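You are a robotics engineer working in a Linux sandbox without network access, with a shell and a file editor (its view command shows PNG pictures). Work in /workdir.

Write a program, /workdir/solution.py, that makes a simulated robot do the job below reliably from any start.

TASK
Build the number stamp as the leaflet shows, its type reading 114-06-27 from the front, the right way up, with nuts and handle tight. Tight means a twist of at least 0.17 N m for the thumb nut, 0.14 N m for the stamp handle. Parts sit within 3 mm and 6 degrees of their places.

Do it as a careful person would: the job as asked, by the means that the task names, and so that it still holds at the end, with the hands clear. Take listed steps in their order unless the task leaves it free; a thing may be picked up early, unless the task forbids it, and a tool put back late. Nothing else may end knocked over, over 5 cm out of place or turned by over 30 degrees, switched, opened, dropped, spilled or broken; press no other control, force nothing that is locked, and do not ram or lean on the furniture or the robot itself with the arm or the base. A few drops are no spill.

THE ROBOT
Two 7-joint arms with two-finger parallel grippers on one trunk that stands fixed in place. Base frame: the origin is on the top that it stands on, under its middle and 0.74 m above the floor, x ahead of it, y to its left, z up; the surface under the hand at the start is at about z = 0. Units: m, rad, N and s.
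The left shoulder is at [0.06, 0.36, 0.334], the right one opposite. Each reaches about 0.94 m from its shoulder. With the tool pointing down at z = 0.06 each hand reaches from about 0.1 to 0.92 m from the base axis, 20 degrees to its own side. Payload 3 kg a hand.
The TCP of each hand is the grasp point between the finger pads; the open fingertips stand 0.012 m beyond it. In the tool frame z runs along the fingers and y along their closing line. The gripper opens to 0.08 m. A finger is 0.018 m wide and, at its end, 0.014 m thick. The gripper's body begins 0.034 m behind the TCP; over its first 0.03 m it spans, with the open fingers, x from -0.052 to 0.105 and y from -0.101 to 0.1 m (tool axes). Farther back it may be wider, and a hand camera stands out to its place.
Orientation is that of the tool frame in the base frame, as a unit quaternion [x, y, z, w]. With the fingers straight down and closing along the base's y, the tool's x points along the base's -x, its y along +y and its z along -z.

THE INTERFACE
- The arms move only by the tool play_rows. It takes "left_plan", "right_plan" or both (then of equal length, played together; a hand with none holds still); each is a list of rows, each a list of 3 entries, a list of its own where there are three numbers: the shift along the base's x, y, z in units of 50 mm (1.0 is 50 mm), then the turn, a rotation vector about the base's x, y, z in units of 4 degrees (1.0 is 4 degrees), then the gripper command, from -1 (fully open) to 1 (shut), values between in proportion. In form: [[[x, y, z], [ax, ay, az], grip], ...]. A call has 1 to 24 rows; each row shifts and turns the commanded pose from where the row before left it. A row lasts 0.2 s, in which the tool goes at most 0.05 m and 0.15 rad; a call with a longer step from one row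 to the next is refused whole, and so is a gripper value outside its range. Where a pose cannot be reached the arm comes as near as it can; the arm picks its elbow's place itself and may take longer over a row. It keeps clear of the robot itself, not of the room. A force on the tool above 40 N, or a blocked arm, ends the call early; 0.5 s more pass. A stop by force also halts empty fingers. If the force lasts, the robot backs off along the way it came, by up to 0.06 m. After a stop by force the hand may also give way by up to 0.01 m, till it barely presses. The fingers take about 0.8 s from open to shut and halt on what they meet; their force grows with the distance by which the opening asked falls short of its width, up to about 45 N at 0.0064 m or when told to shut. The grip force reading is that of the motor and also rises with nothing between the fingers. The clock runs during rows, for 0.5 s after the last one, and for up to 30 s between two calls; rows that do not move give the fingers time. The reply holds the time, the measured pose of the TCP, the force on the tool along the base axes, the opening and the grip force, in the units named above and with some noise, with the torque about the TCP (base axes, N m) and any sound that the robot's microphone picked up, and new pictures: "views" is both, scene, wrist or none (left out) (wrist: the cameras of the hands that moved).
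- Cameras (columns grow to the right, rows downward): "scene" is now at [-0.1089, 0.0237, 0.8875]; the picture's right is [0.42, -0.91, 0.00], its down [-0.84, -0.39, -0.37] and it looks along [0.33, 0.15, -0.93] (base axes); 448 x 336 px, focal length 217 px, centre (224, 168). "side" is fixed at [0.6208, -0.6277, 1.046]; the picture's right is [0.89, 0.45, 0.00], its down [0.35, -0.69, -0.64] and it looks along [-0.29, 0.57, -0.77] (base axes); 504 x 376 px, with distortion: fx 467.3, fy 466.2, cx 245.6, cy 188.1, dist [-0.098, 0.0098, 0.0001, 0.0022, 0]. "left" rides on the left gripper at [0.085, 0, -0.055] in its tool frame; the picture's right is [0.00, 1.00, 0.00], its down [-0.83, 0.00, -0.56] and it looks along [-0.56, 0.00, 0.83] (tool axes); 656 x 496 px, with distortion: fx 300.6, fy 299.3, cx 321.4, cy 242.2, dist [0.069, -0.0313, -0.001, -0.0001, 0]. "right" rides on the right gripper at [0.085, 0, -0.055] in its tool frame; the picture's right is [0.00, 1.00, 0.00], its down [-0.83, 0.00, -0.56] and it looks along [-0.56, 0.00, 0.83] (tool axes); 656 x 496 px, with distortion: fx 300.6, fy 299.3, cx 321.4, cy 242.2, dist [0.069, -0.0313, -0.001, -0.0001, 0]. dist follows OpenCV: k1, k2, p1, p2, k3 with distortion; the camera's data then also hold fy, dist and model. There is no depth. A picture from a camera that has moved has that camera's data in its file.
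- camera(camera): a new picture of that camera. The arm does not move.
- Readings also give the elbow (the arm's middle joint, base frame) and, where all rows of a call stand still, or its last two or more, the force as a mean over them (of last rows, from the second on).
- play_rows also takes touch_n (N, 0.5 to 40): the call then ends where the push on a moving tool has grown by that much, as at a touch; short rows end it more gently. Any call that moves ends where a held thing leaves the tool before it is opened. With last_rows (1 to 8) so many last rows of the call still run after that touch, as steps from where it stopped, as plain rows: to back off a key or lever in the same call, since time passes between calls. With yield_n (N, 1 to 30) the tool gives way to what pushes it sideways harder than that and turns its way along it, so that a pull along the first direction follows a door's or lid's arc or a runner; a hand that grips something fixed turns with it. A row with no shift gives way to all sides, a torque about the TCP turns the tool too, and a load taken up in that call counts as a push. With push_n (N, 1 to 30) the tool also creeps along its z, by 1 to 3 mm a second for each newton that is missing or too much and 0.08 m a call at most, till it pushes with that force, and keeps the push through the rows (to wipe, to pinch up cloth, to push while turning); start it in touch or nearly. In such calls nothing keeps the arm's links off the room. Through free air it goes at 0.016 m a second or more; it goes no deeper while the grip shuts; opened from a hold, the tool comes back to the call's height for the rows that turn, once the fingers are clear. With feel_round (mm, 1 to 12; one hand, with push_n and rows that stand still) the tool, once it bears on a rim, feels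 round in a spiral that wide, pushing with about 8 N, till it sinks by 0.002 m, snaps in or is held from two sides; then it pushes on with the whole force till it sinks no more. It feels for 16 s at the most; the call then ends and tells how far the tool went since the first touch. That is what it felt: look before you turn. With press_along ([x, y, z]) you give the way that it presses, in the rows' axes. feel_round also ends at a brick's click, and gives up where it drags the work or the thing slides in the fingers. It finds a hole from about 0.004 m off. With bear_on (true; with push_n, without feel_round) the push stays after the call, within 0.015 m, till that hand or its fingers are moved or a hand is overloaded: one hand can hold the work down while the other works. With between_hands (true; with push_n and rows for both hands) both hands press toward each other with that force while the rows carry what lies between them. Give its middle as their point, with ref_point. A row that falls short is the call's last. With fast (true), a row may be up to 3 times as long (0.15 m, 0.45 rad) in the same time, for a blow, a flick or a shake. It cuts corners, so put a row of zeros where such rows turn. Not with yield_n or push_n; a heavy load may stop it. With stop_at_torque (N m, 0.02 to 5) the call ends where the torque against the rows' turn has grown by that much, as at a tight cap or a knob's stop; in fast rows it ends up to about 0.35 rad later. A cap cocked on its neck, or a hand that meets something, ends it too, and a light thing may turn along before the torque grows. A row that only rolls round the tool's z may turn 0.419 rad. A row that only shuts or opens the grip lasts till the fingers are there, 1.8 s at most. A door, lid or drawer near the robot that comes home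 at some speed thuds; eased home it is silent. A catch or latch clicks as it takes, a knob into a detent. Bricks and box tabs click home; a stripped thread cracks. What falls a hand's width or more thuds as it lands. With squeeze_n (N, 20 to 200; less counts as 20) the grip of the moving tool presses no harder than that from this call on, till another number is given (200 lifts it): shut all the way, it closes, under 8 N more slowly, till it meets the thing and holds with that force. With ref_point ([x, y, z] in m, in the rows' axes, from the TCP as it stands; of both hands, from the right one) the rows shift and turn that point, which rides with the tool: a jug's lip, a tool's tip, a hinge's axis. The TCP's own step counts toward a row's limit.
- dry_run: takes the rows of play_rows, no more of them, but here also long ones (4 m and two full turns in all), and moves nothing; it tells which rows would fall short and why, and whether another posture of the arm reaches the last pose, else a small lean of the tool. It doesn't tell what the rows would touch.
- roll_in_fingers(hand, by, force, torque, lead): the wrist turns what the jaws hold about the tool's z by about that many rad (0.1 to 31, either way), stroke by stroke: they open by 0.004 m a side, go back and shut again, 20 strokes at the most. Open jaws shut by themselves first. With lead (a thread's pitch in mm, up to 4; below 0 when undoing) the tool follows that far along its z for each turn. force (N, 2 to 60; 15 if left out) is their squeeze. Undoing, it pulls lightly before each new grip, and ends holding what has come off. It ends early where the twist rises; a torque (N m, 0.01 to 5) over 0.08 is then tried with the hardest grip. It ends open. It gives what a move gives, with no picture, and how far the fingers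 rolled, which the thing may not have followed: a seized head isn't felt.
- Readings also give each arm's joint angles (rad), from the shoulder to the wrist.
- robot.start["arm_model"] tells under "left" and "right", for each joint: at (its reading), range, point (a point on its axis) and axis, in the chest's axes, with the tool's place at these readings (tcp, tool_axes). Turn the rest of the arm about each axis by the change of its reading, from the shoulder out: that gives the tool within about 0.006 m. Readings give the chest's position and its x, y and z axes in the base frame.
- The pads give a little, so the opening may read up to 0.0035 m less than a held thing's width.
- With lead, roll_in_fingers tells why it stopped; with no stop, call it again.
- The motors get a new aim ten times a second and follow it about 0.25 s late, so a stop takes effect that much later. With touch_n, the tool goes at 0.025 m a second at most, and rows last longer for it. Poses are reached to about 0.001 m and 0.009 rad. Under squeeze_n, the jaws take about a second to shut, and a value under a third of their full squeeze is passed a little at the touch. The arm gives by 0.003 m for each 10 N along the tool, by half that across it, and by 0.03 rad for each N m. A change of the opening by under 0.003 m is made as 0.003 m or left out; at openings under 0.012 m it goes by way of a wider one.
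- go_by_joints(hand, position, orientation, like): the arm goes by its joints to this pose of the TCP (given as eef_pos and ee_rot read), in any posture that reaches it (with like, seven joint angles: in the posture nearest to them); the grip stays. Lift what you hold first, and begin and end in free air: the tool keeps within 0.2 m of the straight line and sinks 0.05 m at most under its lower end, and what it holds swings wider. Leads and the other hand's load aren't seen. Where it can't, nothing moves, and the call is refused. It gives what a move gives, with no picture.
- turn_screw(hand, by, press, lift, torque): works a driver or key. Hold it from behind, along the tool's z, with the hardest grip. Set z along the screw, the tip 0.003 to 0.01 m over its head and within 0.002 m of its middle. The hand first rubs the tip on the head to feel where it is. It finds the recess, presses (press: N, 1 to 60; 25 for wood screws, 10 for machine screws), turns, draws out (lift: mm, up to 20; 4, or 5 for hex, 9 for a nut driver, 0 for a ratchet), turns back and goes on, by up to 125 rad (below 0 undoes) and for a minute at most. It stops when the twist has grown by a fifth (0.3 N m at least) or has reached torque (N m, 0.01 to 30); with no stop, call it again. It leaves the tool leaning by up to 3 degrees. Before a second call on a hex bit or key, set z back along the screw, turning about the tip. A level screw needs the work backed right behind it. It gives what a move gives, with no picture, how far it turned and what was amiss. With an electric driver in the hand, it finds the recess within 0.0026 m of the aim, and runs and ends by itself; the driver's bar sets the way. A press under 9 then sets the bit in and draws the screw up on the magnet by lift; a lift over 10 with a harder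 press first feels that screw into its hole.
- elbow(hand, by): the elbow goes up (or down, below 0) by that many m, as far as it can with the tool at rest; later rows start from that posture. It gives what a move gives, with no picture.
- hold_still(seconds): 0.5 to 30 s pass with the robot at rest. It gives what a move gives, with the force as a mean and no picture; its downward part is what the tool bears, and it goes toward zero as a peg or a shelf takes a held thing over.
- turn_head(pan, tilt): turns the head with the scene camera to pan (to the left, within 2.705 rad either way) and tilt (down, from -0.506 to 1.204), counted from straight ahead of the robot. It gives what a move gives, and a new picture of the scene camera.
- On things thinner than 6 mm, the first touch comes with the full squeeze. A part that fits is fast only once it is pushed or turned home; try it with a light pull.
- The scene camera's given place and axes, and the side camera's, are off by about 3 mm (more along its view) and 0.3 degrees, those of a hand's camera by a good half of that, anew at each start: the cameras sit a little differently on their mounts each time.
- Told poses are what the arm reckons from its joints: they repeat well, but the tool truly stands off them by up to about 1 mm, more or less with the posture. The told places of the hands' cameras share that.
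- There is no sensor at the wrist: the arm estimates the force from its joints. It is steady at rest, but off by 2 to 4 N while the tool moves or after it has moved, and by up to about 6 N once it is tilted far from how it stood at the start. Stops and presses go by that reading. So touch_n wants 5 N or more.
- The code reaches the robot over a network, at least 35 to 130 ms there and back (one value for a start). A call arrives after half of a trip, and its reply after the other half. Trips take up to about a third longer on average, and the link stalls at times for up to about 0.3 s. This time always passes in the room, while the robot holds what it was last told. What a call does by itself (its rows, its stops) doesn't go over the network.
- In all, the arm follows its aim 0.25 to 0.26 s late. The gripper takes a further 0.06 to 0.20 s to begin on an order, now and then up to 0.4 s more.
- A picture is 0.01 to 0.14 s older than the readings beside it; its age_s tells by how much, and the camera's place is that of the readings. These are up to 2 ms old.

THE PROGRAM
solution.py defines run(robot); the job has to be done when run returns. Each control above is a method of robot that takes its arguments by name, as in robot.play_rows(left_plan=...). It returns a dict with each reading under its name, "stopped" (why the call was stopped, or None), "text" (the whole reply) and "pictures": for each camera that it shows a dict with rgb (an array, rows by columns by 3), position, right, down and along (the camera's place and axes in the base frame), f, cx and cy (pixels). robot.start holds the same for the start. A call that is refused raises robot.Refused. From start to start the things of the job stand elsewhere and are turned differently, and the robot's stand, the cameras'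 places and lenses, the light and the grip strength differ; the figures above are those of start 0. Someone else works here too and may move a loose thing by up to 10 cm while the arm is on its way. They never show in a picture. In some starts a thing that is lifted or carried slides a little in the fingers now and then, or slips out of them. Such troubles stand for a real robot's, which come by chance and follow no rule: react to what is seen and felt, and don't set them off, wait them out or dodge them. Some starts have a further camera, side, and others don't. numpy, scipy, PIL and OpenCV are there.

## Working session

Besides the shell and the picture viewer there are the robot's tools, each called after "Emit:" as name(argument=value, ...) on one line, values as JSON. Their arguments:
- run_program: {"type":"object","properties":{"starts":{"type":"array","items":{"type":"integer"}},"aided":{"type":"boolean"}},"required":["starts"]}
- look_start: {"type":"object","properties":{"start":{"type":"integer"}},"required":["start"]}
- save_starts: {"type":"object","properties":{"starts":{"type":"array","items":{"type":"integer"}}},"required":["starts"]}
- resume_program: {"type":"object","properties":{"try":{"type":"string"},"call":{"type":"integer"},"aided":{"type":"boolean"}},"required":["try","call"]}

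Start 0 reads:
clock: 0.0
left_eef_pos: [0.3254, 0.5047, 0.2721]
left_ee_rot: [0.001, 1.0, 0.0, 0.0]
left_contact_force: [0.0, -0.1, -0.1]
left_moment: [0.0, -0.01, -0.02]
left_opening: 0.0801
left_grasp_force: 0.0
left_joint angles: [0.115, -0.88, -0.637, 2.868, -0.538, 1.108, -0.066]
left_elbow: [-0.134, 0.4322, 0.587]
right_eef_pos: [0.5534, 0.0859, 0.3302]
right_ee_rot: [0.0, 1.0, 0.0, 0.001]
right_contact_force: [-0.1, 0.0, 0.1]
right_moment: [0.0, -0.01, 0.0]
right_opening: 0.0801
right_grasp_force: 0.1
right_joint angles: [0.667, 0.363, 0.08, 1.581, -0.031, 1.197, 0.754]
right_elbow: [0.2039, -0.238, 0.6001]
chest position: [0.0001, -0.0, 0.334]
chest axes: [[1.0, 0.0, 0.0], [0.0, 1.0, 0.0], [0.0, 0.0, 1.0]]
head pan, tilt: [0.433, 1.194]
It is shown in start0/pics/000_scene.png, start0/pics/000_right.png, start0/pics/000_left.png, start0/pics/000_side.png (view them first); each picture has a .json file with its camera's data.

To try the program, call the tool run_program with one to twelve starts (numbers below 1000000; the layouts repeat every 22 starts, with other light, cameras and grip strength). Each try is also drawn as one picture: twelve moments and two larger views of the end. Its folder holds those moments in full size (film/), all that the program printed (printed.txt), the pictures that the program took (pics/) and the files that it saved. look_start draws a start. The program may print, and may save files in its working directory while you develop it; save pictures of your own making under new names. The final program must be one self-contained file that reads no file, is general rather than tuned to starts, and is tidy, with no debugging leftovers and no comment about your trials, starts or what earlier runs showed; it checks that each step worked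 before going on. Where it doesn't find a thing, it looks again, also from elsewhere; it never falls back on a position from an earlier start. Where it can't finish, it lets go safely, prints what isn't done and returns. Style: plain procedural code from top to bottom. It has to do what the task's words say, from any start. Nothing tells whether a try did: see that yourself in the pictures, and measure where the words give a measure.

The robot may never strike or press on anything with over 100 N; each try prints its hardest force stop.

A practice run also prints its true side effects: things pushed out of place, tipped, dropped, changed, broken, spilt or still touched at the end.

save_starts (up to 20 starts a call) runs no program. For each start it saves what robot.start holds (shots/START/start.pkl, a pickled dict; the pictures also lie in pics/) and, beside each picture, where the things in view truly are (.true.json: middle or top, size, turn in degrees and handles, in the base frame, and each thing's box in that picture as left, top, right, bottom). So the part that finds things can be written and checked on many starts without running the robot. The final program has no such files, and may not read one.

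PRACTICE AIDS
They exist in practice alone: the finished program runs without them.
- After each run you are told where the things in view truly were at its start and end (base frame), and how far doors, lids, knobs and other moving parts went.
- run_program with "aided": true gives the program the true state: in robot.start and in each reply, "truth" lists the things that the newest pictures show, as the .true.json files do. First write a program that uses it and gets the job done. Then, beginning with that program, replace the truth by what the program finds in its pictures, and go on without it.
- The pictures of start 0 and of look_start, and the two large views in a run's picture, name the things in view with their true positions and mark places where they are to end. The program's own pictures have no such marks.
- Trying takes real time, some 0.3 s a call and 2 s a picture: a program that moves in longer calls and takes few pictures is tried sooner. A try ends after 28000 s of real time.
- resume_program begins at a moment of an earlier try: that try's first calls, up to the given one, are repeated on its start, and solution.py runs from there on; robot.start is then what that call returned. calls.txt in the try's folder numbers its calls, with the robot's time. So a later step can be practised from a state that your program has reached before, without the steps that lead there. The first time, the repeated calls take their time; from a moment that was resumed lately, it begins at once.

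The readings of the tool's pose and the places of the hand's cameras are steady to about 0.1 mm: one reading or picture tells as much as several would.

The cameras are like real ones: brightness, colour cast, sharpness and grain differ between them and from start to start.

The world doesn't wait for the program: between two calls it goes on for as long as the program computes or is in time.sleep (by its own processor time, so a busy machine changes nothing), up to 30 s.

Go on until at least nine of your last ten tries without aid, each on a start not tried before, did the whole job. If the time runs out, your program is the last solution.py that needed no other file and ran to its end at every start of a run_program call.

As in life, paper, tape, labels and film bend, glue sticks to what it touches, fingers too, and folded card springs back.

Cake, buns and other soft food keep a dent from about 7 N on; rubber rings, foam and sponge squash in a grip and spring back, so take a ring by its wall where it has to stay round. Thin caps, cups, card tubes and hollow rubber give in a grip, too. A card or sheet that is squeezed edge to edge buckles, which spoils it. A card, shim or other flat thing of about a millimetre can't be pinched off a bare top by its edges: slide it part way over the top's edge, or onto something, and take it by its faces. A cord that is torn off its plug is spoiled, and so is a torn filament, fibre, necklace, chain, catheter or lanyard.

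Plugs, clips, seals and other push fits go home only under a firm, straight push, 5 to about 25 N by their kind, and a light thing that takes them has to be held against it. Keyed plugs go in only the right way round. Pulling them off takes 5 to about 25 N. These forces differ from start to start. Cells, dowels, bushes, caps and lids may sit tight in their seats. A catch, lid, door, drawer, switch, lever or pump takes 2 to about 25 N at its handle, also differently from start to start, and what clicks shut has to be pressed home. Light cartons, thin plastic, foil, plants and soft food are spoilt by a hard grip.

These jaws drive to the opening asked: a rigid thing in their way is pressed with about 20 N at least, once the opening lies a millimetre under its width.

```bash
cd /workdir; ls -laR . | head -50; cat start0/pics/*.json; nproc; free -g; python3 -c "import cv2, scipy, numpy; print(cv2.__version__, scipy.__version__, numpy.__version__)"
```

```text
.:
total 16
drwxr-xr-x  4 agent agent 4096 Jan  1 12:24 .
drwxr-xr-x 22 root  root  4096 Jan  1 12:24 ..
drwxr-xr-x  2 agent agent 4096 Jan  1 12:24 pics
drwxr-xr-x  3 agent agent 4096 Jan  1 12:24 start0

./pics:
total 8
drwxr-xr-x 2 agent agent 4096 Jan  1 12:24 .
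drwxr-xr-x 4 agent agent 4096 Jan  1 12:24 ..

./start0:
total 12
drwxr-xr-x 3 agent agent 4096 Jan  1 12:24 .
drwxr-xr-x 4 agent agent 4096 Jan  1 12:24 ..
drwxr-xr-x 2 agent agent 4096 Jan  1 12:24 pics

./start0/pics:
total 1296
drwxr-xr-x 2 agent agent   4096 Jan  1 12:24 .
drwxr-xr-x 3 agent agent   4096 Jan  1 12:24 ..
-rw-r--r-- 1 agent agent    275 Jan  1  1970 000_left.json
-rw-r--r-- 1 agent agent 389525 Jan  1  1970 000_left.png
-rw-r--r-- 1 agent agent    271 Jan  1  1970 000_right.json
-rw-r--r-- 1 agent agent 388017 Jan  1  1970 000_right.png
-rw-r--r-- 1 agent agent    199 Jan  1  1970 000_scene.json
-rw-r--r-- 1 agent agent 228157 Jan  1  1970 000_scene.png
-rw-r--r-- 1 agent agent    274 Jan  1  1970 000_side.json
-rw-r--r-- 1 agent agent 288696 Jan  1  1970 000_side.png
{"position": [0.2407, 0.5043, 0.3257], "right": [0.0026, 1.0, -0.0001], "down": [0.8264, -0.0022, 0.5632], "along": [0.5632, -0.0015, -0.8264], "f": 300.6, "cx": 321.4, "cy": 242.2, "fy": 299.3, "dist": [0.069, -0.0313, -0.001, -0.0001, 0], "model": "radial", "age_s": 0.019}{"position": [0.467, 0.085, 0.386], "right": [0.0015, 1.0, 0.0006], "down": [0.8258, -0.0015, 0.5639], "along": [0.5639, -0.0004, -0.8258], "f": 300.6, "cx": 321.4, "cy": 242.2, "fy": 299.3, "dist": [0.069, -0.0313, -0.001, -0.0001, 0], "model": "radial", "age_s": 0.036}{"position": [-0.1089, 0.0237, 0.8875], "right": [0.4194, -0.9078, 0.0], "down": [-0.8443, -0.3901, -0.3673], "along": [0.3335, 0.1541, -0.9301], "f": 216.8, "cx": 224.0, "cy": 168.0, "age_s": 0.035}{"position": [0.6208, -0.6277, 1.046], "right": [0.8922, 0.4516, 0.0], "down": [0.3471, -0.6858, -0.6397], "along": [-0.2889, 0.5708, -0.7686], "f": 467.3, "cx": 245.6, "cy": 188.1, "fy": 466.2, "dist": [-0.098, 0.0098, 0.0001, 0.0022, 0], "model": "radial",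 "age_s": 0.042}2
               total        used        free      shared  buff/cache   available
Mem:               3           0           3           0           0           3
Swap:              0           0           0
4.12.0 1.16.1 2.3.5
```

View /workdir/start0/pics/000_scene.png

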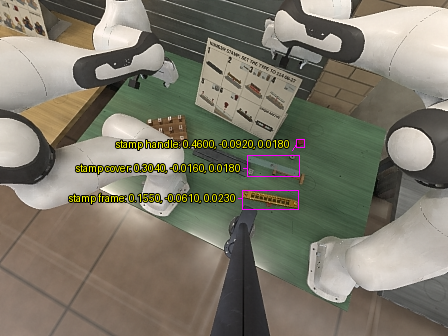

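View /workdir/start0/pics/000_right.png

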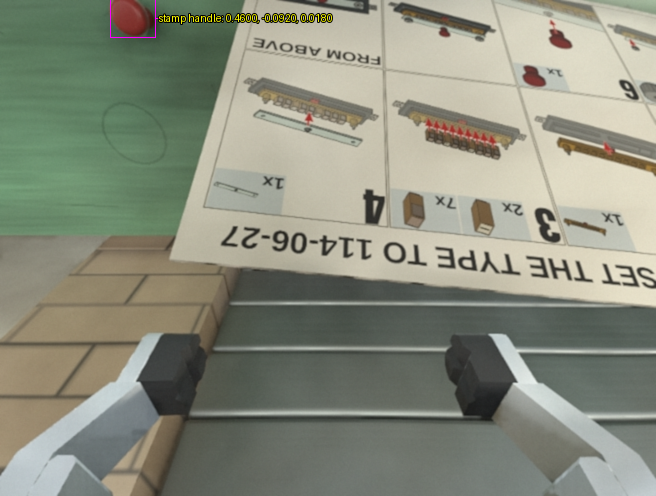

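View /workdir/start0/pics/000_left.png

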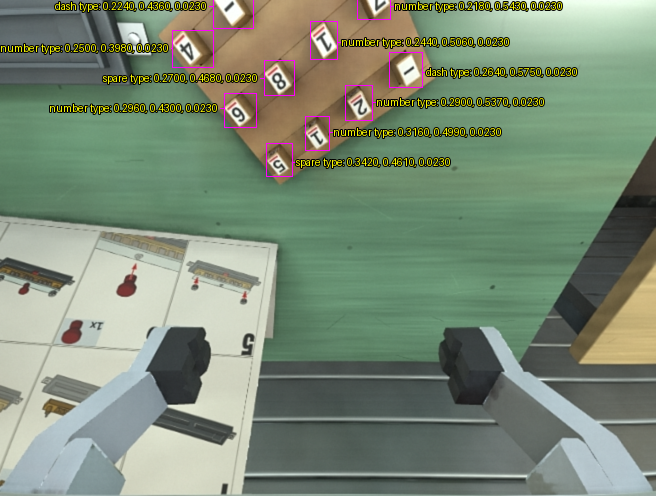

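View /workdir/start0/pics/000_side.png

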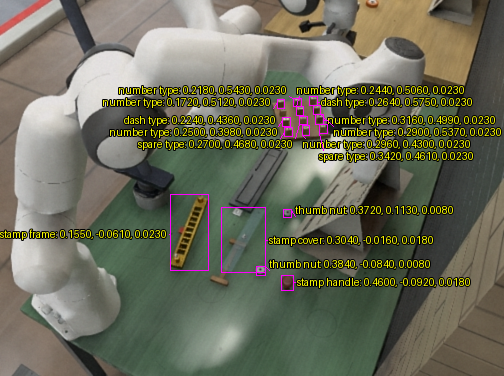

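Emit:
save_starts(starts=[0,1,2,3,4,5,6,7,8,9,10,11])

```text
shots/0: start.pkl, pics/000_scene.true.json, pics/000_right.true.json, pics/000_left.true.json, pics/000_side.true.json
shots/1: start.pkl, pics/000_scene.true.json, pics/000_right.true.json, pics/000_left.true.json, pics/000_side.true.json
shots/2: start.pkl, pics/000_scene.true.json, pics/000_right.true.json, pics/000_left.true.json, pics/000_side.true.json
shots/3: start.pkl, pics/000_scene.true.json, pics/000_right.true.json, pics/000_left.true.json, pics/000_side.true.json
shots/4: start.pkl, pics/000_scene.true.json, pics/000_right.true.json, pics/000_left.true.json, pics/000_side.true.json
shots/5: start.pkl, pics/000_scene.true.json, pics/000_right.true.json, pics/000_left.true.json, pics/000_side.true.json
shots/6: start.pkl, pics/000_scene.true.json, pics/000_right.true.json, pics/000_left.true.json, pics/000_side.true.json
shots/7: start.pkl, pics/000_scene.true.json, pics/000_right.true.json, pics/000_left.true.json, pics/000_side.true.json
shots/8: start.pkl, pics/000_scene.true.json, pics/000_right.true.json, pics/000_left.true.json, pics/000_side.true.json
shots/9: start.pkl, pics/000_scene.true.json, pics/000_right.true.json, pics/000_left.true.json, pics/000_side.true.json
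shots/10: start.pkl, pics/000_scene.true.json, pics/000_right.true.json, pics/000_left.true.json, pics/000_side.true.json
shots/11: start.pkl, pics/000_scene.true.json, pics/000_right.true.json, pics/000_left.true.json, pics/000_side.true.json
```

Emit:
save_starts(starts=[12,13,14,15,16,17,18,19,20,21,22,23])

```text
shots/12: start.pkl, pics/000_scene.true.json, pics/000_right.true.json, pics/000_left.true.json, pics/000_side.true.json
shots/13: start.pkl, pics/000_scene.true.json, pics/000_right.true.json, pics/000_left.true.json, pics/000_side.true.json
shots/14: start.pkl, pics/000_scene.true.json, pics/000_right.true.json, pics/000_left.true.json, pics/000_side.true.json
shots/15: start.pkl, pics/000_scene.true.json, pics/000_right.true.json, pics/000_left.true.json, pics/000_side.true.json
shots/16: start.pkl, pics/000_scene.true.json, pics/000_right.true.json, pics/000_left.true.json, pics/000_side.true.json
shots/17: start.pkl, pics/000_scene.true.json, pics/000_right.true.json, pics/000_left.true.json, pics/000_side.true.json
shots/18: start.pkl, pics/000_scene.true.json, pics/000_right.true.json, pics/000_left.true.json, pics/000_side.true.json
shots/19: start.pkl, pics/000_scene.true.json, pics/000_right.true.json, pics/000_left.true.json, pics/000_side.true.json
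shots/20: start.pkl, pics/000_scene.true.json, pics/000_right.true.json, pics/000_left.true.json, pics/000_side.true.json
shots/21: start.pkl, pics/000_scene.true.json, pics/000_right.true.json, pics/000_left.true.json, pics/000_side.true.json
shots/22: start.pkl, pics/000_scene.true.json, pics/000_right.true.json, pics/000_left.true.json, pics/000_side.true.json
shots/23: start.pkl, pics/000_scene.true.json, pics/000_right.true.json, pics/000_left.true.json, pics/000_side.true.json
```

```bash
cd /workdir; ls shots/0 shots/0/pics; cat shots/0/pics/000_side.true.json; echo; cat shots/0/pics/000_scene.true.json; python3 -c "
import pickle
s=pickle.load(open('shots/0/start.pkl','rb'))
for k,v in s.items():
    if k=='pictures':
        for c,p in v.items(): print(c,{a:(b if a!='rgb' else b.shape) for a,b in p.items()})
    else: print(k,repr(v))
"
```

```text
shots/0:
pics
start.pkl

shots/0/pics:
000_left.json
000_left.png
000_left.true.json
000_right.json
000_right.png
000_right.true.json
000_scene.json
000_scene.png
000_scene.true.json
000_side.json
000_side.png
000_side.true.json
{"time_s": 0.0, "things": [{"name": "stamp frame", "centre": [0.155, -0.061, 0.023], "size": [0.228, 0.046, 0.046], "yaw": -77.0, "tilt": 0, "foot_top_z": [0.0, 0.046], "box": [170, 194, 208, 270]}, {"name": "number type", "centre": [0.244, 0.506, 0.023], "size": [0.014, 0.02, 0.036], "yaw": -56.0, "tilt": 0, "foot_top_z": [0.005, 0.041], "box": [296, 106, 303, 115]}, {"name": "number type", "centre": [0.316, 0.499, 0.023], "size": [0.014, 0.02, 0.036], "yaw": -56.0, "tilt": 0, "foot_top_z": [0.005, 0.041], "box": [315, 114, 323, 124]}, {"name": "number type", "centre": [0.25, 0.398, 0.023], "size": [0.014, 0.02, 0.036], "yaw": -56.0, "tilt": 0, "foot_top_z": [0.005, 0.041], "box": [284, 127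, 292, 136]}, {"name": "dash type", "centre": [0.264, 0.575, 0.023], "size": [0.014, 0.02, 0.036], "yaw": -56.0, "tilt": 0, "foot_top_z": [0.005, 0.041], "box": [309, 96, 317, 105]}, {"name": "number type", "centre": [0.172, 0.512, 0.023], "size": [0.014, 0.02, 0.036], "yaw": -56.0, "tilt": 0, "foot_top_z": [0.005, 0.041], "box": [277, 99, 284, 108]}, {"name": "number type", "centre": [0.296, 0.43, 0.023], "size": [0.014, 0.02, 0.036], "yaw": -56.0, "tilt": 0, "foot_top_z": [0.005, 0.041], "box": [302, 125, 309, 135]}, {"name": "dash type", "centre": [0.224, 0.436, 0.023], "size": [0.014, 0.02, 0.036], "yaw": -56.0, "tilt": 0, "foot_top_z": [0.005, 0.041], "box": [282, 117, 290, 126]}, {"name": "number type", "centre": [0.29, 0.537, 0.023], "size": [0.014, 0.02, 0.036], "yaw": -56.0, "tilt": 0, "foot_top_z": [0.005, 0.041], "box": [313, 105, 320, 114]}, {"name": "number type", "centre": [0.218, 0.543, 0.023], "size": [0.014, 0.02, 0.036], "yaw": -56.0, "tilt": 0, "foot_top_z": [0.005, 0.041], "box": [293, 98, 301, 106]}, {"name": "stamp cover", "centre": [0.304, -0.016, 0.018], "size": [0.228, 0.03, 0.015], "yaw": -87.0, "tilt": 5, "foot_top_z": [0.0, 0.037], "box": [221, 207, 265, 272]}, {"name": "thumb nut", "centre": [0.372, 0.113, 0.008], "size": [0.023, 0.023, 0.015], "yaw": -113.0, "tilt": 0, "foot_top_z": [0.0, 0.015], "box": [283, 209, 291, 217]}, {"name": "thumb nut", "centre": [0.384, -0.084, 0.008], "size": [0.023, 0.023, 0.015], "yaw": -84.0, "tilt": 0, "foot_top_z": [0.0, 0.015], "box": [256, 266, 265, 275]}, {"name": "stamp handle", "centre": [0.46, -0.092, 0.018], "size": [0.03, 0.03, 0.036], "yaw": 121.0, "tilt": 0, "foot_top_z": [0.0, 0.036], "box": [281, 275, 293, 290]}, {"name": "spare type", "centre": [0.342, 0.461, 0.023], "size": [0.014, 0.02, 0.036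], "yaw": -56.0, "tilt": 0, "foot_top_z": [0.005, 0.041], "box": [319, 124, 327, 133]}, {"name": "spare type", "centre": [0.27, 0.468, 0.023], "size": [0.014, 0.02, 0.036], "yaw": -56.0, "tilt": 0, "foot_top_z": [0.005, 0.041], "box": [299, 116, 307, 124]}]}
{"time_s": 0.0, "things": [{"name": "stamp frame", "centre": [0.155, -0.061, 0.023], "size": [0.228, 0.046, 0.046], "yaw": -77.0, "tilt": 0, "foot_top_z": [0.0, 0.046], "box": [242, 190, 298, 209]}, {"name": "number type", "centre": [0.244, 0.506, 0.023], "size": [0.014, 0.02, 0.036], "yaw": -56.0, "tilt": 0, "foot_top_z": [0.005, 0.041]}, {"name": "number type", "centre": [0.316, 0.499, 0.023], "size": [0.014, 0.02, 0.036], "yaw": -56.0, "tilt": 0, "foot_top_z": [0.005, 0.041]}, {"name": "number type", "centre": [0.25, 0.398, 0.023], "size": [0.014, 0.02, 0.036], "yaw": -56.0, "tilt": 0, "foot_top_z": [0.005, 0.041]}, {"name": "dash type", "centre": [0.264, 0.575, 0.023], "size": [0.014, 0.02, 0.036], "yaw": -56.0, "tilt": 0, "foot_top_z": [0.005, 0.041]}, {"name": "number type", "centre": [0.172, 0.512, 0.023], "size": [0.014, 0.02, 0.036], "yaw": -56.0, "tilt": 0, "foot_top_z": [0.005, 0.041]}, {"name": "number type", "centre": [0.296, 0.43, 0.023], "size": [0.014, 0.02, 0.036], "yaw": -56.0, "tilt": 0, "foot_top_z": [0.005, 0.041]}, {"name": "dash type", "centre": [0.224, 0.436, 0.023], "size": [0.014, 0.02, 0.036], "yaw": -56.0, "tilt": 0, "foot_top_z": [0.005, 0.041]}, {"name": "number type", "centre": [0.29, 0.537, 0.023], "size": [0.014, 0.02, 0.036], "yaw": -56.0, "tilt": 0, "foot_top_z": [0.005, 0.041]}, {"name": "number type", "centre": [0.218, 0.543, 0.023], "size": [0.014, 0.02, 0.036], "yaw": -56.0, "tilt": 0, "foot_top_z": [0.005, 0.041]}, {"name": "stamp cover", "centre": [0.304, -0.016, 0.018], "size":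 [0.228, 0.03, 0.015], "yaw": -87.0, "tilt": 5, "foot_top_z": [0.0, 0.037], "box": [247, 155, 299, 176]}, {"name": "thumb nut", "centre": [0.372, 0.113, 0.008], "size": [0.023, 0.023, 0.015], "yaw": -113.0, "tilt": 0, "foot_top_z": [0.0, 0.015]}, {"name": "thumb nut", "centre": [0.384, -0.084, 0.008], "size": [0.023, 0.023, 0.015], "yaw": -84.0, "tilt": 0, "foot_top_z": [0.0, 0.015]}, {"name": "stamp handle", "centre": [0.46, -0.092, 0.018], "size": [0.03, 0.03, 0.036], "yaw": 121.0, "tilt": 0, "foot_top_z": [0.0, 0.036], "box": [296, 139, 304, 147]}, {"name": "spare type", "centre": [0.342, 0.461, 0.023], "size": [0.014, 0.02, 0.036], "yaw": -56.0, "tilt": 0, "foot_top_z": [0.005, 0.041]}, {"name": "spare type", "centre": [0.27, 0.468, 0.023], "size": [0.014, 0.02, 0.036], "yaw": -56.0, "tilt": 0, "foot_top_z": [0.005, 0.041]}]}stopped None
text 'clock: 0.0\nleft_eef_pos: [0.3254, 0.5047, 0.2721]\nleft_ee_rot: [0.001, 1.0, 0.0, 0.0]\nleft_contact_force: [0.0, -0.1, -0.1]\nleft_moment: [0.0, -0.01, -0.02]\nleft_opening: 0.0801\nleft_grasp_force: 0.0\nleft_joint angles: [0.115, -0.88, -0.637, 2.868, -0.538, 1.108, -0.066]\nleft_elbow: [-0.134, 0.4322, 0.587]\nright_eef_pos: [0.5534, 0.0859, 0.3302]\nright_ee_rot: [0.0, 1.0, 0.0, 0.001]\nright_contact_force: [-0.1, 0.0, 0.1]\nright_moment: [0.0, -0.01, 0.0]\nright_opening: 0.0801\nright_grasp_force: 0.1\nright_joint angles: [0.667, 0.363, 0.08, 1.581, -0.031, 1.197, 0.754]\nright_elbow: [0.2039, -0.238, 0.6001]\nchest position: [0.0001, -0.0, 0.334]\nchest axes: [[1.0, 0.0, 0.0], [0.0, 1.0, 0.0], [0.0, 0.0, 1.0]]\nhead pan, tilt: [0.433, 1.194]'
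clock 0.0
left_eef_pos [0.3254, 0.5047, 0.2721]
left_ee_rot [0.001, 1.0, 0.0, 0.0]
left_contact_force [0.0, -0.1, -0.1]
left_moment [0.0, -0.01, -0.02]
left_opening 0.0801
left_grasp_force 0.0
left_joint angles [0.115, -0.88, -0.637, 2.868, -0.538, 1.108, -0.066]
left_elbow [-0.134, 0.4322, 0.587]
right_eef_pos [0.5534, 0.0859, 0.3302]
right_ee_rot [0.0, 1.0, 0.0, 0.001]
right_contact_force [-0.1, 0.0, 0.1]
right_moment [0.0, -0.01, 0.0]
right_opening 0.0801
right_grasp_force 0.1
right_joint angles [0.667, 0.363, 0.08, 1.581, -0.031, 1.197, 0.754]
right_elbow [0.2039, -0.238, 0.6001]
chest position [0.0001, -0.0, 0.334]
chest axes [[1.0, 0.0, 0.0], [0.0, 1.0, 0.0], [0.0, 0.0, 1.0]]
head pan, tilt [0.433, 1.194]
scene {'position': array([-0.1089,  0.0237,  0.8875]), 'right': array([ 0.4194, -0.9078,  0.    ]), 'down': array([-0.8443, -0.3901, -0.3673]), 'along': array([ 0.3335,  0.1541, -0.9301]), 'f': 216.8, 'cx': 224.0, 'cy': 168.0, 'age_s': 0.035, 'rgb': (336, 448, 3)}
right {'position': array([0.467, 0.085, 0.386]), 'right': array([1.5e-03, 1.0e+00, 6.0e-04]), 'down': array([ 0.8258, -0.0015,  0.5639]), 'along': array([ 5.639e-01, -4.000e-04, -8.258e-01]), 'f': 300.6, 'cx': 321.4, 'cy': 242.2, 'fy': 299.3, 'dist': array([ 0.069 , -0.0313, -0.001 , -0.0001,  0.    ]), 'model': 'radial', 'age_s': 0.036, 'rgb': (496, 656, 3)}
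left {'position': array([0.2407, 0.5043, 0.3257]), 'right': array([ 2.6e-03,  1.0e+00, -1.0e-04]), 'down': array([ 0.8264, -0.0022,  0.5632]), 'along': array([ 0.5632, -0.0015, -0.8264]), 'f': 300.6, 'cx': 321.4, 'cy': 242.2, 'fy': 299.3, 'dist': array([ 0.069 , -0.0313, -0.001 , -0.0001,  0.    ]), 'model': 'radial', 'age_s': 0.019, 'rgb': (496, 656, 3)}
side {'position': array([ 0.6208, -0.6277,  1.046 ]), 'right': array([0.8922, 0.4516, 0.    ]), 'down': array([ 0.3471, -0.6858, -0.6397]), 'along': array([-0.2889,  0.5708, -0.7686]), 'f': 467.3, 'cx': 245.6, 'cy': 188.1, 'fy': 466.2, 'dist': array([-0.098 ,  0.0098,  0.0001,  0.0022,  0.    ]), 'model': 'radial', 'age_s': 0.042, 'rgb': (376, 504, 3)}
arm_model {'left': {'at': [0.11537, -0.87947, -0.63705, 2.86688, -0.53774, 1.10881, -0.06702], 'range': [[-2.86234, 2.86234], [-1.72788, 1.72788], [-2.86234, 2.86234], [0.10472, 3.03687], [-2.86234, 2.86234], [-0.57596, 3.12414], [-3.64774, 2.07694]], 'point': [[0.06, 0.36, 0.0], [0.06, 0.36, 0.0], [-0.1818, 0.388, 0.2015], [-0.1342, 0.4319, 0.2526], [0.2376, 0.4988, 0.1449], [0.2376, 0.4988, 0.1449], [0.3254, 0.5046, 0.038]], 'axis': [[0.0, 0.0, -1.0], [0.115, 0.9934, 0.0], [0.7653, -0.0886, -0.6375], [-0.2842, 0.8422, -0.4582], [-0.8933, -0.059, 0.4455], [-0.0657, 0.9978, 0.0004], [-0.0001, -0.0004, 1.0]], 'slides': [False, False, False, False, False, False, False], 'tcp': [0.3254, 0.5046, -0.062], 'tool_axes': [[-1.0, 0.0013, -0.0001], [0.0013, 1.0, 0.0004], [0.0001, 0.0004, -1.0]]}, 'right': {'at': [0.66741, 0.36303, 0.07994, 1.58197, -0.03054, 1.19677, 0.75346], 'range': [[-2.86234, 2.86234], [-1.72788, 1.72788], [-2.86234, 2.86234], [0.10472, 3.03687], [-2.86234, 2.86234], [-0.57596, 3.12414], [-3.64774, 2.07694]], 'point': [[0.06, -0.36, 0.0], [0.06, -0.36, 0.0], [0.1481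, -0.2905, 0.2954], [0.2045, -0.2378, 0.2662], [0.489, 0.0255, 0.2031], [0.489, 0.0255, 0.2031], [0.5532, 0.0858, 0.0962]], 'axis': [[0.0, 0.0, 1.0], [-0.6189, 0.7855, 0.0], [0.2789, 0.2198, 0.9348], [-0.6756, 0.7367, 0.0284], [0.6793, 0.637, -0.3644], [-0.684, 0.7295, -0.0001], [0.0009, 0.0007, -1.0]], 'slides': [False, False, False, False, False, False, False], 'tcp': [0.5533, 0.0859, -0.0038], 'tool_axes': [[-1.0, 0.0002, -0.0009], [0.0002, 1.0, 0.0007], [0.0009, 0.0007, -1.0]]}}
```

```bash
cd /workdir; python3 -c "
import pickle, json, numpy as np, cv2, glob
for s in range(24):
    S=pickle.load(open(f'shots/{s}/start.pkl','rb'))
    T={}
    for f in sorted(glob.glob(f'shots/{s}/pics/*.true.json')):
        for t in json.load(open(f))['things']:
            T[(t['name'],tuple(t['centre']))]=t
    print('---',s, list(S['pictures']), S['left_eef_pos'],S['right_eef_pos'],S['head pan, tilt'],S['chest position'], S['pictures']['scene']['position'])
    ty=[t for t in T.values() if 'type' in t['name']]
    if ty: print('   types',len(ty),np.mean([t['centre'] for t in ty],0).round(3),set(t['yaw'] for t in ty), set(tuple(t['size']) for t in ty))
    for t in T.values():
        if 'type' not in t['name']: print('  ',t['name'],t['centre'],t['size'],t['yaw'],t['tilt'],t['foot_top_z'])
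ims=[]
for s in range(24):
    S=pickle.load(open(f'shots/{s}/start.pkl','rb'))
    im=S['pictures']['scene']['rgb'].copy()
    cv2.putText(im,str(s),(5,20),0,0.7,(255,255,0),2)
    ims.append(im)
for k in range(2):
    g=np.vstack([np.hstack(ims[k*12+r*4:k*12+r*4+4]) for r in range(3)])
    cv2.imwrite(f'/tmp/scenes{k}.png',g[...,::-1])
"
```

```text
--- 0 ['scene', 'right', 'left', 'side'] [0.3254, 0.5047, 0.2721] [0.5534, 0.0859, 0.3302] [0.433, 1.194] [0.0001, -0.0, 0.334] [-0.1089  0.0237  0.8875]
   types 11 [0.262 0.488 0.023] {-56.0} {(0.014, 0.02, 0.036)}
   stamp frame [0.155, -0.061, 0.023] [0.228, 0.046, 0.046] -77.0 0 [0.0, 0.046]
   stamp cover [0.304, -0.016, 0.018] [0.228, 0.03, 0.015] -87.0 5 [0.0, 0.037]
   thumb nut [0.372, 0.113, 0.008] [0.023, 0.023, 0.015] -113.0 0 [0.0, 0.015]
   thumb nut [0.384, -0.084, 0.008] [0.023, 0.023, 0.015] -84.0 0 [0.0, 0.015]
   stamp handle [0.46, -0.092, 0.018] [0.03, 0.03, 0.036] 121.0 0 [0.0, 0.036]
--- 1 ['scene', 'right', 'left', 'side'] [0.37, 0.4964, 0.3062] [0.482, 0.0578, 0.2747] [0.407, 1.103] [0.0, -0.0, 0.334] [-0.1022  0.0248  0.8929]
   types 10 [0.276 0.515 0.023] {-57.0} {(0.014, 0.02, 0.036)}
   stamp frame [0.099, -0.117, 0.023] [0.228, 0.046, 0.046] -94.0 0 [0.0, 0.046]
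   stamp cover [0.272, 0.03, 0.008] [0.228, 0.03, 0.015] 26.0 0 [0.0, 0.015]
   thumb nut [0.366, 0.006, 0.008] [0.023, 0.023, 0.015] -91.0 0 [0.0, 0.015]
   thumb nut [0.427, -0.099, 0.008] [0.023, 0.023, 0.015] -114.0 0 [0.0, 0.015]
   stamp handle [0.261, -0.213, 0.018] [0.03, 0.03, 0.036] -7.0 0 [0.0, 0.036]
   stamp leaflet [0.511, 0.151, 0.133] [0.42, 0.193, 0.265] -92.0 0 [0.0, 0.265]
--- 2 ['scene', 'right', 'left', 'side'] [0.3399, 0.4993, 0.3488] [0.6089, 0.0106, 0.3467] [0.14, 1.077] [-0.0001, -0.0002, 0.334] [-0.096   0.009   0.8946]
   types 10 [0.268 0.395 0.023] {-89.0} {(0.014, 0.02, 0.036)}
   stamp frame [0.142, -0.084, 0.023] [0.228, 0.046, 0.046] -106.0 0 [0.0, 0.046]
   stamp cover [0.294, -0.071, 0.02] [0.228, 0.03, 0.015] -102.0 0 [0.012, 0.027]
   thumb nut [0.399, -0.074, 0.008] [0.023, 0.023, 0.015] -82.0 0 [0.0, 0.015]
   thumb nut [0.489, -0.128, 0.008] [0.023, 0.023, 0.015] -87.0 0 [0.0, 0.015]
   stamp handle [0.248, -0.327, 0.018] [0.03, 0.03, 0.036] 42.0 0 [0.0, 0.036]
   stamp leaflet [0.559, 0.206, 0.133] [0.42, 0.193, 0.265] -100.0 0 [0.0, 0.265]
--- 3 ['scene', 'right', 'left', 'side'] [0.5746, 0.3949, 0.2929] [0.6116, -0.1221, 0.2482] [-0.037, 1.225] [0.0001, 0.0, 0.334] [-0.106  -0.0019  0.8858]
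   types 10 [0.271 0.269 0.023] {-103.0} {(0.014, 0.02, 0.036)}
   stamp frame [0.047, -0.24, 0.023] [0.228, 0.046, 0.046] -3.0 0 [0.0, 0.046]
   stamp cover [0.259, -0.261, 0.017] [0.228, 0.03, 0.015] 106.0 36 [0.0, 0.034]
   thumb nut [0.379, -0.067, 0.008] [0.023, 0.023, 0.015] -56.0 0 [0.0, 0.015]
   thumb nut [0.491, -0.163, 0.008] [0.023, 0.023, 0.015] 29.0 0 [0.0, 0.015]
   stamp handle [0.354, -0.451, 0.018] [0.03, 0.03, 0.036] -135.0 0 [0.0, 0.036]
   stamp leaflet [0.56, 0.113, 0.133] [0.42, 0.193, 0.265] -102.0 0 [0.0, 0.265]
--- 4 ['scene', 'right', 'left', 'side'] [0.6621, 0.134, 0.3012] [0.5574, -0.371, 0.3447] [-0.216, 1.211] [0.0, 0.0, 0.334] [-0.1062 -0.0118  0.8865]
   types 10 [0.269 0.207 0.023] {-64.0} {(0.014, 0.02, 0.036)}
   stamp frame [0.082, -0.208, 0.023] [0.228, 0.046, 0.046] -35.0 0 [0.0, 0.046]
   stamp cover [0.362, -0.14, 0.008] [0.228, 0.03, 0.015] -99.0 0 [0.0, 0.015]
   thumb nut [0.397, -0.309, 0.008] [0.023, 0.023, 0.015] -58.0 0 [0.0, 0.015]
   thumb nut [0.394, -0.429, 0.008] [0.023, 0.023, 0.015] 145.0 0 [0.0, 0.015]
   stamp handle [0.26, -0.522, 0.018] [0.03, 0.03, 0.036] 29.0 0 [0.0, 0.036]
   stamp leaflet [0.555, 0.017, 0.133] [0.42, 0.193, 0.265] -78.0 0 [0.0, 0.265]
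--- 5 ['scene', 'right', 'left', 'side'] [0.5488, -0.1091, 0.3408] [0.3881, -0.4973, 0.2507] [-0.461, 1.126] [-0.0001, 0.0002, 0.3339] [-0.1051 -0.0273  0.8916]
   types 9 [0.202 0.068 0.023] {-97.0} {(0.014, 0.02, 0.036)}
   stamp frame [0.185, -0.592, 0.023] [0.228, 0.046, 0.046] -96.0 0 [0.0, 0.046]
   stamp cover [0.298, -0.512, 0.02] [0.228, 0.03, 0.015] -89.0 0 [0.012, 0.027]
   thumb nut [0.331, -0.296, 0.008] [0.023, 0.023, 0.015] 95.0 0 [0.0, 0.015]
   thumb nut [0.384, -0.399, 0.008] [0.023, 0.023, 0.015] -116.0 0 [0.0, 0.015]
   stamp handle [0.439, -0.517, 0.018] [0.03, 0.03, 0.036] -73.0 0 [0.0, 0.036]
   cover rest [0.298, -0.512, 0.006] [0.132, 0.046, 0.012] -89.0 0 [0.0, 0.012]
   stamp leaflet [0.519, -0.095, 0.133] [0.42, 0.193, 0.265] -71.0 0 [0.0, 0.265]
--- 6 ['scene', 'right', 'left', 'side'] [0.38, 0.5539, 0.2516] [0.5379, 0.0406, 0.3216] [0.393, 1.194] [-0.0, 0.0001, 0.3341] [-0.1079  0.0217  0.8875]
   types 11 [0.327 0.495 0.023] {-72.0} {(0.014, 0.02, 0.036)}
   stamp frame [0.154, -0.107, 0.023] [0.228, 0.046, 0.046] -61.0 0 [0.0, 0.046]
   stamp cover [0.397, 0.098, 0.008] [0.228, 0.03, 0.015] 122.0 0 [0.0, 0.015]
   thumb nut [0.377, 0.067, 0.008] [0.023, 0.023, 0.015] -98.0 0 [0.0, 0.015]
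   thumb nut [0.362, -0.128, 0.008] [0.023, 0.023, 0.015] 99.0 0 [0.0, 0.015]
   stamp handle [0.43, -0.211, 0.018] [0.03, 0.03, 0.036] 140.0 0 [0.0, 0.036]
--- 7 ['scene', 'right', 'left', 'side'] [0.5465, 0.0226, 0.2665] [0.4419, -0.332, 0.2858] [-0.346, 1.138] [-0.0, 0.0, 0.334] [-0.1032 -0.0204  0.8908]
   types 9 [0.188 0.157 0.023] {-77.0} {(0.014, 0.02, 0.036)}
   stamp frame [0.448, -0.515, 0.023] [0.228, 0.046, 0.046] 86.0 0 [0.0, 0.046]
   stamp cover [0.405, -0.154, 0.008] [0.228, 0.03, 0.015] -117.0 0 [0.0, 0.015]
   thumb nut [0.343, -0.216, 0.008] [0.023, 0.023, 0.015] -101.0 0 [0.0, 0.015]
   thumb nut [0.28, -0.251, 0.008] [0.023, 0.023, 0.015] -87.0 0 [0.0, 0.015]
   stamp handle [0.376, -0.351, 0.018] [0.03, 0.03, 0.036] -63.0 0 [0.0, 0.036]
   stamp leaflet [0.6, -0.124, 0.133] [0.42, 0.193, 0.265] -88.0 0 [0.0, 0.265]
   cover rest [0.29, -0.39, 0.006] [0.132, 0.046, 0.012] -90.0 0 [0.0, 0.012]
--- 8 ['scene', 'right', 'left', 'side'] [0.489, 0.2957, 0.2996] [0.5797, -0.1589, 0.3102] [-0.065, 1.213] [-0.0001, -0.0, 0.334] [-0.1051 -0.0035  0.8865]
   types 10 [0.34  0.233 0.023] {-99.0} {(0.014, 0.02, 0.036)}
   stamp frame [0.113, -0.236, 0.023] [0.228, 0.046, 0.046] 171.0 0 [0.0, 0.046]
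   stamp cover [0.286, -0.305, 0.02] [0.228, 0.03, 0.015] -88.0 0 [0.012, 0.027]
   thumb nut [0.403, -0.215, 0.008] [0.023, 0.023, 0.015] -87.0 0 [0.0, 0.015]
   thumb nut [0.323, -0.135, 0.008] [0.023, 0.023, 0.015] -114.0 0 [0.0, 0.015]
   stamp handle [0.355, -0.342, 0.018] [0.03, 0.03, 0.036] 95.0 0 [0.0, 0.036]
   stamp leaflet [0.566, -0.018, 0.133] [0.42, 0.193, 0.265] -98.0 0 [0.0, 0.265]
--- 9 ['scene', 'right', 'left', 'side'] [0.4503, 0.4943, 0.3045] [0.6721, -0.0519, 0.2773] [0.101, 1.164] [0.0, 0.0002, 0.334] [-0.1018  0.0059  0.8892]
   types 10 [0.353 0.371 0.023] {-93.0} {(0.014, 0.02, 0.036)}
   stamp frame [0.214, -0.198, 0.023] [0.228, 0.046, 0.046] -85.0 0 [0.0, 0.046]
   stamp cover [0.14, -0.162, 0.008] [0.228, 0.03, 0.015] -85.0 0 [0.0, 0.015]
   thumb nut [0.38, -0.021, 0.008] [0.023, 0.023, 0.015] -94.0 0 [0.0, 0.015]
   thumb nut [0.374, -0.177, 0.008] [0.023, 0.023, 0.015] -102.0 0 [0.0, 0.015]
   stamp handle [0.408, -0.314, 0.018] [0.03, 0.03, 0.036] 101.0 0 [0.0, 0.036]
   stamp leaflet [0.578, 0.077, 0.133] [0.42, 0.193, 0.265] -94.0 0 [0.0, 0.265]
--- 10 ['scene', 'right', 'left', 'side'] [0.4583, 0.3621, 0.3441] [0.471, -0.1143, 0.2438] [0.105, 1.171] [-0.0002, 0.0, 0.334] [-0.1022  0.0061  0.8888]
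   types 9 [0.316 0.27  0.023] {-80.0} {(0.014, 0.02, 0.036)}
   stamp frame [0.328, -0.046, 0.023] [0.228, 0.046, 0.046] -72.0 0 [0.0, 0.046]
   stamp cover [0.137, -0.153, 0.008] [0.228, 0.03, 0.015] 97.0 0 [0.0, 0.015]
   thumb nut [0.428, -0.142, 0.008] [0.023, 0.023, 0.015] 8.0 0 [0.0, 0.015]
   thumb nut [0.391, -0.263, 0.008] [0.023, 0.023, 0.015] -125.0 0 [0.0, 0.015]
   stamp handle [0.469, -0.24, 0.018] [0.03, 0.03, 0.036] -78.0 0 [0.0, 0.036]
   stamp leaflet [0.58, 0.035, 0.133] [0.42, 0.193, 0.265] -86.0 0 [0.0, 0.265]
   cover rest [0.29, -0.29, 0.006] [0.132, 0.046, 0.012] -90.0 0 [0.0, 0.012]
--- 11 ['scene', 'right', 'left', 'side'] [0.5068, 0.2616, 0.264] [0.5889, -0.1353, 0.2871] [-0.157, 1.155] [-0.0002, 0.0001, 0.334] [-0.1015 -0.0092  0.8898]
   types 10 [0.274 0.273 0.023] {-74.0} {(0.014, 0.02, 0.036)}
   stamp frame [0.184, -0.245, 0.023] [0.228, 0.046, 0.046] 96.0 0 [0.0, 0.046]
   stamp cover [0.3, -0.294, 0.02] [0.228, 0.03, 0.015] -79.0 0 [0.012, 0.027]
   thumb nut [0.375, -0.114, 0.008] [0.023, 0.023, 0.015] 68.0 0 [0.0, 0.015]
   thumb nut [0.404, -0.235, 0.008] [0.023, 0.023, 0.015] -79.0 0 [0.0, 0.015]
   stamp handle [0.398, -0.313, 0.018] [0.03, 0.03, 0.036] 28.0 0 [0.0, 0.036]
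   stamp leaflet [0.573, -0.047, 0.133] [0.42, 0.193, 0.265] -90.0 0 [0.0, 0.265]
--- 12 ['scene', 'right', 'left', 'side'] [0.4217, 0.4749, 0.3523] [0.4852, 0.0006, 0.3337] [0.086, 1.143] [0.0, 0.0001, 0.3339] [-0.1002  0.0051  0.8905]
   types 10 [0.333 0.384 0.023] {-93.0} {(0.014, 0.02, 0.036)}
   stamp frame [0.119, -0.09, 0.023] [0.228, 0.046, 0.046] 92.0 0 [0.0, 0.046]
   stamp cover [0.432, -0.295, 0.008] [0.228, 0.03, 0.015] -86.0 0 [0.0, 0.015]
   thumb nut [0.32, 0.021, 0.008] [0.023, 0.023, 0.015] -85.0 0 [0.0, 0.015]
   thumb nut [0.337, -0.088, 0.008] [0.023, 0.023, 0.015] 146.0 0 [0.0, 0.015]
   stamp handle [0.302, -0.343, 0.018] [0.03, 0.03, 0.036] 105.0 0 [0.0, 0.036]
   stamp leaflet [0.552, 0.147, 0.133] [0.42, 0.193, 0.265] -91.0 0 [0.0, 0.265]
--- 13 ['scene', 'right', 'left', 'side'] [0.4849, 0.0167, 0.2783] [0.5014, -0.4529, 0.3295] [-0.326, 1.086] [0.0001, -0.0001, 0.334] [-0.0992 -0.0206  0.8941]
   types 11 [0.36  0.072 0.023] {-71.0} {(0.014, 0.02, 0.036)}
   stamp frame [0.32, -0.519, 0.023] [0.228, 0.046, 0.046] -179.0 0 [0.0, 0.046]
   stamp cover [0.43, -0.313, 0.008] [0.228, 0.03, 0.015] -97.0 0 [0.0, 0.015]
   thumb nut [0.298, -0.251, 0.008] [0.023, 0.023, 0.015] 76.0 0 [0.0, 0.015]
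   thumb nut [0.366, -0.272, 0.008] [0.023, 0.023, 0.015] -54.0 0 [0.0, 0.015]
   stamp handle [0.36, -0.394, 0.018] [0.03, 0.03, 0.036] -62.0 0 [0.0, 0.036]
--- 14 ['scene', 'right', 'left', 'side'] [0.3629, 0.5585, 0.2754] [0.5142, 0.0649, 0.3271] [0.086, 1.091] [-0.0, 0.0, 0.3339] [-0.0965  0.0054  0.8937]
   types 10 [0.313 0.4   0.023] {-68.0} {(0.014, 0.02, 0.036)}
   stamp frame [0.132, -0.158, 0.023] [0.228, 0.046, 0.046] 134.0 0 [0.0, 0.046]
   stamp cover [0.304, -0.132, 0.02] [0.228, 0.03, 0.015] -89.0 0 [0.012, 0.027]
   thumb nut [0.4, 0.029, 0.008] [0.023, 0.023, 0.015] 36.0 0 [0.0, 0.015]
   thumb nut [0.409, -0.023, 0.008] [0.023, 0.023, 0.015] 1.0 0 [0.0, 0.015]
   stamp handle [0.461, -0.142, 0.018] [0.03, 0.03, 0.036] -128.0 0 [0.0, 0.036]
   stamp leaflet [0.589, 0.162, 0.133] [0.42, 0.193, 0.265] -93.0 0 [0.0, 0.265]
--- 15 ['scene', 'right', 'left', 'side'] [0.6375, 0.1539, 0.3458] [0.5316, -0.3789, 0.3499] [-0.19, 1.094] [0.0, 0.0, 0.3341] [-0.096  -0.0123  0.8903]
   types 10 [0.352 0.167 0.023] {-107.0} {(0.014, 0.02, 0.036)}
   stamp frame [0.485, -0.458, 0.023] [0.228, 0.046, 0.046] 70.0 0 [0.0, 0.046]
   stamp cover [0.226, -0.204, 0.012] [0.228, 0.03, 0.015] 177.0 19 [0.0, 0.024]
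   thumb nut [0.442, -0.14, 0.008] [0.023, 0.023, 0.015] 116.0 0 [0.0, 0.015]
   thumb nut [0.359, -0.321, 0.008] [0.023, 0.023, 0.015] -99.0 0 [0.0, 0.015]
   stamp handle [0.343, -0.462, 0.018] [0.03, 0.03, 0.036] -154.0 0 [0.0, 0.036]
   stamp leaflet [0.591, 0.019, 0.133] [0.42, 0.193, 0.265] -88.0 0 [0.0, 0.265]
--- 16 ['scene', 'right', 'left', 'side'] [0.4696, 0.2434, 0.3272] [0.5358, -0.1629, 0.2737] [-0.258, 1.25] [0.0, -0.0002, 0.3341] [-0.1096 -0.0133  0.8844]
   types 10 [0.307 0.226 0.023] {-70.0} {(0.014, 0.02, 0.036)}
   stamp frame [0.035, -0.154, 0.023] [0.228, 0.046, 0.046] 171.0 0 [0.0, 0.046]
   stamp cover [0.344, -0.023, 0.008] [0.228, 0.03, 0.015] -85.0 0 [0.0, 0.015]
   thumb nut [0.271, -0.118, 0.008] [0.023, 0.023, 0.015] -105.0 0 [0.0, 0.015]
   thumb nut [0.309, -0.236, 0.008] [0.023, 0.023, 0.015] -77.0 0 [0.0, 0.015]
   stamp handle [0.281, -0.382, 0.018] [0.03, 0.03, 0.036] 1.0 0 [0.0, 0.036]
   stamp leaflet [0.534, 0.027, 0.133] [0.42, 0.193, 0.265] -92.0 0 [0.0, 0.265]
--- 17 ['scene', 'right', 'left', 'side'] [0.5173, 0.4603, 0.2757] [0.6319, -0.0209, 0.2762] [0.108, 1.15] [-0.0, -0.0001, 0.3342] [-0.1008  0.0065  0.89  ]
   types 10 [0.26  0.313 0.023] {-97.0} {(0.014, 0.02, 0.036)}
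   stamp frame [0.378, -0.035, 0.023] [0.228, 0.046, 0.046] 116.0 0 [0.0, 0.046]
   stamp cover [0.183, -0.179, 0.015] [0.228, 0.03, 0.015] -99.0 14 [0.0, 0.031]
   thumb nut [0.431, -0.19, 0.008] [0.023, 0.023, 0.015] -76.0 0 [0.0, 0.015]
   thumb nut [0.402, -0.241, 0.008] [0.023, 0.023, 0.015] -108.0 0 [0.0, 0.015]
   stamp handle [0.411, -0.322, 0.018] [0.03, 0.03, 0.036] -147.0 0 [0.0, 0.036]
   stamp leaflet [0.594, 0.058, 0.133] [0.42, 0.193, 0.265] -87.0 0 [0.0, 0.265]
--- 18 ['scene', 'right', 'left', 'side'] [0.3281, 0.4745, 0.3382] [0.556, 0.0645, 0.3352] [0.021, 1.08] [0.0002, 0.0, 0.3342] [-0.0956  0.0013  0.8943]
   types 10 [0.29  0.39  0.023] {-104.0} {(0.014, 0.02, 0.036)}
   stamp frame [0.208, -0.19, 0.023] [0.228, 0.046, 0.046] -90.0 0 [0.0, 0.046]
   stamp cover [0.133, -0.086, 0.008] [0.228, 0.03, 0.015] -100.0 0 [0.0, 0.015]
   thumb nut [0.334, -0.012, 0.008] [0.023, 0.023, 0.015] -61.0 0 [0.0, 0.015]
   thumb nut [0.424, -0.036, 0.008] [0.023, 0.023, 0.015] -67.0 0 [0.0, 0.015]
   stamp handle [0.231, -0.381, 0.018] [0.03, 0.03, 0.036] -145.0 0 [0.0, 0.036]
   stamp leaflet [0.581, 0.164, 0.133] [0.42, 0.193, 0.265] -84.0 0 [0.0, 0.265]
--- 19 ['scene', 'right', 'left', 'side'] [0.5074, 0.4409, 0.2809] [0.6946, -0.36, 0.2809] [-0.138, 1.065] [0.0001, 0.0, 0.3341] [-0.0952 -0.009   0.8954]
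   types 10 [0.263 0.301 0.022] {-103.0} {(0.014, 0.02, 0.036), (0.18, 0.16, 0.016)}
   stamp frame [0.132, -0.176, 0.023] [0.228, 0.046, 0.046] 95.0 0 [0.0, 0.046]
   stamp cover [0.233, -0.267, 0.02] [0.228, 0.03, 0.015] 83.0 0 [0.012, 0.027]
   thumb nut [0.43, -0.15, 0.008] [0.023, 0.023, 0.015] 138.0 0 [0.0, 0.015]
   thumb nut [0.327, -0.177, 0.008] [0.023, 0.023, 0.015] 130.0 0 [0.0, 0.015]
   stamp handle [0.446, -0.232, 0.018] [0.03, 0.03, 0.036] -31.0 0 [0.0, 0.036]
   stamp leaflet [0.586, -0.111, 0.133] [0.42, 0.193, 0.265] -92.0 0 [0.0, 0.265]
--- 20 ['scene', 'right', 'left', 'side'] [0.3559, 0.4896, 0.3341] [0.5719, 0.1071, 0.2978] [0.028, 1.166] [-0.0002, 0.0002, 0.334] [-0.1016  0.0017  0.8891]
   types 10 [0.348 0.368 0.023] {-57.0} {(0.014, 0.02, 0.036)}
   stamp frame [0.133, -0.09, 0.023] [0.228, 0.046, 0.046] -111.0 0 [0.0, 0.046]
   stamp cover [0.46, -0.259, 0.008] [0.228, 0.03, 0.015] 105.0 0 [0.0, 0.015]
   thumb nut [0.292, 0.07, 0.008] [0.023, 0.023, 0.015] -46.0 0 [0.0, 0.015]
   thumb nut [0.294, -0.003, 0.008] [0.023, 0.023, 0.015] 130.0 0 [0.0, 0.015]
   stamp handle [0.369, -0.133, 0.018] [0.03, 0.03, 0.036] -91.0 0 [0.0, 0.036]
   stamp leaflet [0.588, 0.142, 0.133] [0.42, 0.193, 0.265] -92.0 0 [0.0, 0.265]
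--- 21 ['scene', 'right', 'left', 'side'] [0.3737, 0.4242, 0.2926] [0.6194, 0.0541, 0.2999] [0.016, 1.077] [0.0001, -0.0, 0.3339] [-0.0953  0.001   0.8946]
   types 10 [0.257 0.314 0.023] {-114.0} {(0.014, 0.02, 0.036)}
   stamp frame [0.055, -0.168, 0.023] [0.228, 0.046, 0.046] 144.0 0 [0.0, 0.046]
   stamp cover [0.257, -0.319, 0.02] [0.228, 0.03, 0.015] -99.0 0 [0.012, 0.027]
   thumb nut [0.219, -0.132, 0.008] [0.023, 0.023, 0.015] -164.0 0 [0.0, 0.015]
   thumb nut [0.279, -0.113, 0.008] [0.023, 0.023, 0.015] 166.0 0 [0.0, 0.015]
   stamp handle [0.334, -0.182, 0.018] [0.03, 0.03, 0.036] -4.0 0 [0.0, 0.036]
   stamp leaflet [0.482, -0.051, 0.133] [0.42, 0.193, 0.265] -95.0 0 [0.0, 0.265]
--- 22 ['scene', 'right', 'left', 'side'] [0.0692, 0.7799, 0.3274] [0.5873, 0.0563, 0.2986] [0.459, 1.192] [-0.0002, -0.0001, 0.3339] [-0.1093  0.0251  0.8876]
   types 9 [0.253 0.493 0.023] {-56.0} {(0.014, 0.02, 0.036)}
   stamp frame [0.155, -0.061, 0.023] [0.228, 0.046, 0.046] -77.0 0 [0.0, 0.046]
   stamp cover [0.304, -0.016, 0.018] [0.228, 0.03, 0.015] -87.0 5 [0.0, 0.037]
   thumb nut [0.372, 0.112, 0.008] [0.023, 0.023, 0.015] -113.0 0 [0.0, 0.015]
   thumb nut [0.384, -0.084, 0.008] [0.023, 0.023, 0.015] -84.0 0 [0.0, 0.015]
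   stamp handle [0.46, -0.092, 0.018] [0.03, 0.03, 0.036] 121.0 0 [0.0, 0.036]
   stamp leaflet [0.531, 0.226, 0.133] [0.42, 0.193, 0.265] -97.0 0 [0.0, 0.265]
   cover rest [0.299, -0.095, 0.006] [0.132, 0.046, 0.012] -85.0 0 [0.0, 0.012]
--- 23 ['scene', 'right', 'left', 'side'] [0.0691, 0.7796, 0.2674] [0.557, 0.0526, 0.3087] [0.433, 1.211] [0.0001, 0.0001, 0.334] [-0.11    0.0232  0.8866]
   types 10 [0.262 0.516 0.023] {-57.0} {(0.014, 0.02, 0.036)}
   stamp frame [0.099, -0.117, 0.023] [0.228, 0.046, 0.046] -94.0 0 [0.0, 0.046]
   stamp cover [0.272, 0.03, 0.008] [0.228, 0.03, 0.015] 26.0 0 [0.0, 0.015]
   thumb nut [0.366, 0.006, 0.008] [0.023, 0.023, 0.015] -91.0 0 [0.0, 0.015]
   thumb nut [0.427, -0.099, 0.008] [0.023, 0.023, 0.015] -114.0 0 [0.0, 0.015]
   stamp handle [0.26, -0.213, 0.018] [0.03, 0.03, 0.036] -8.0 0 [0.0, 0.036]
   stamp leaflet [0.512, 0.151, 0.133] [0.42, 0.193, 0.265] -92.0 0 [0.0, 0.265]
```

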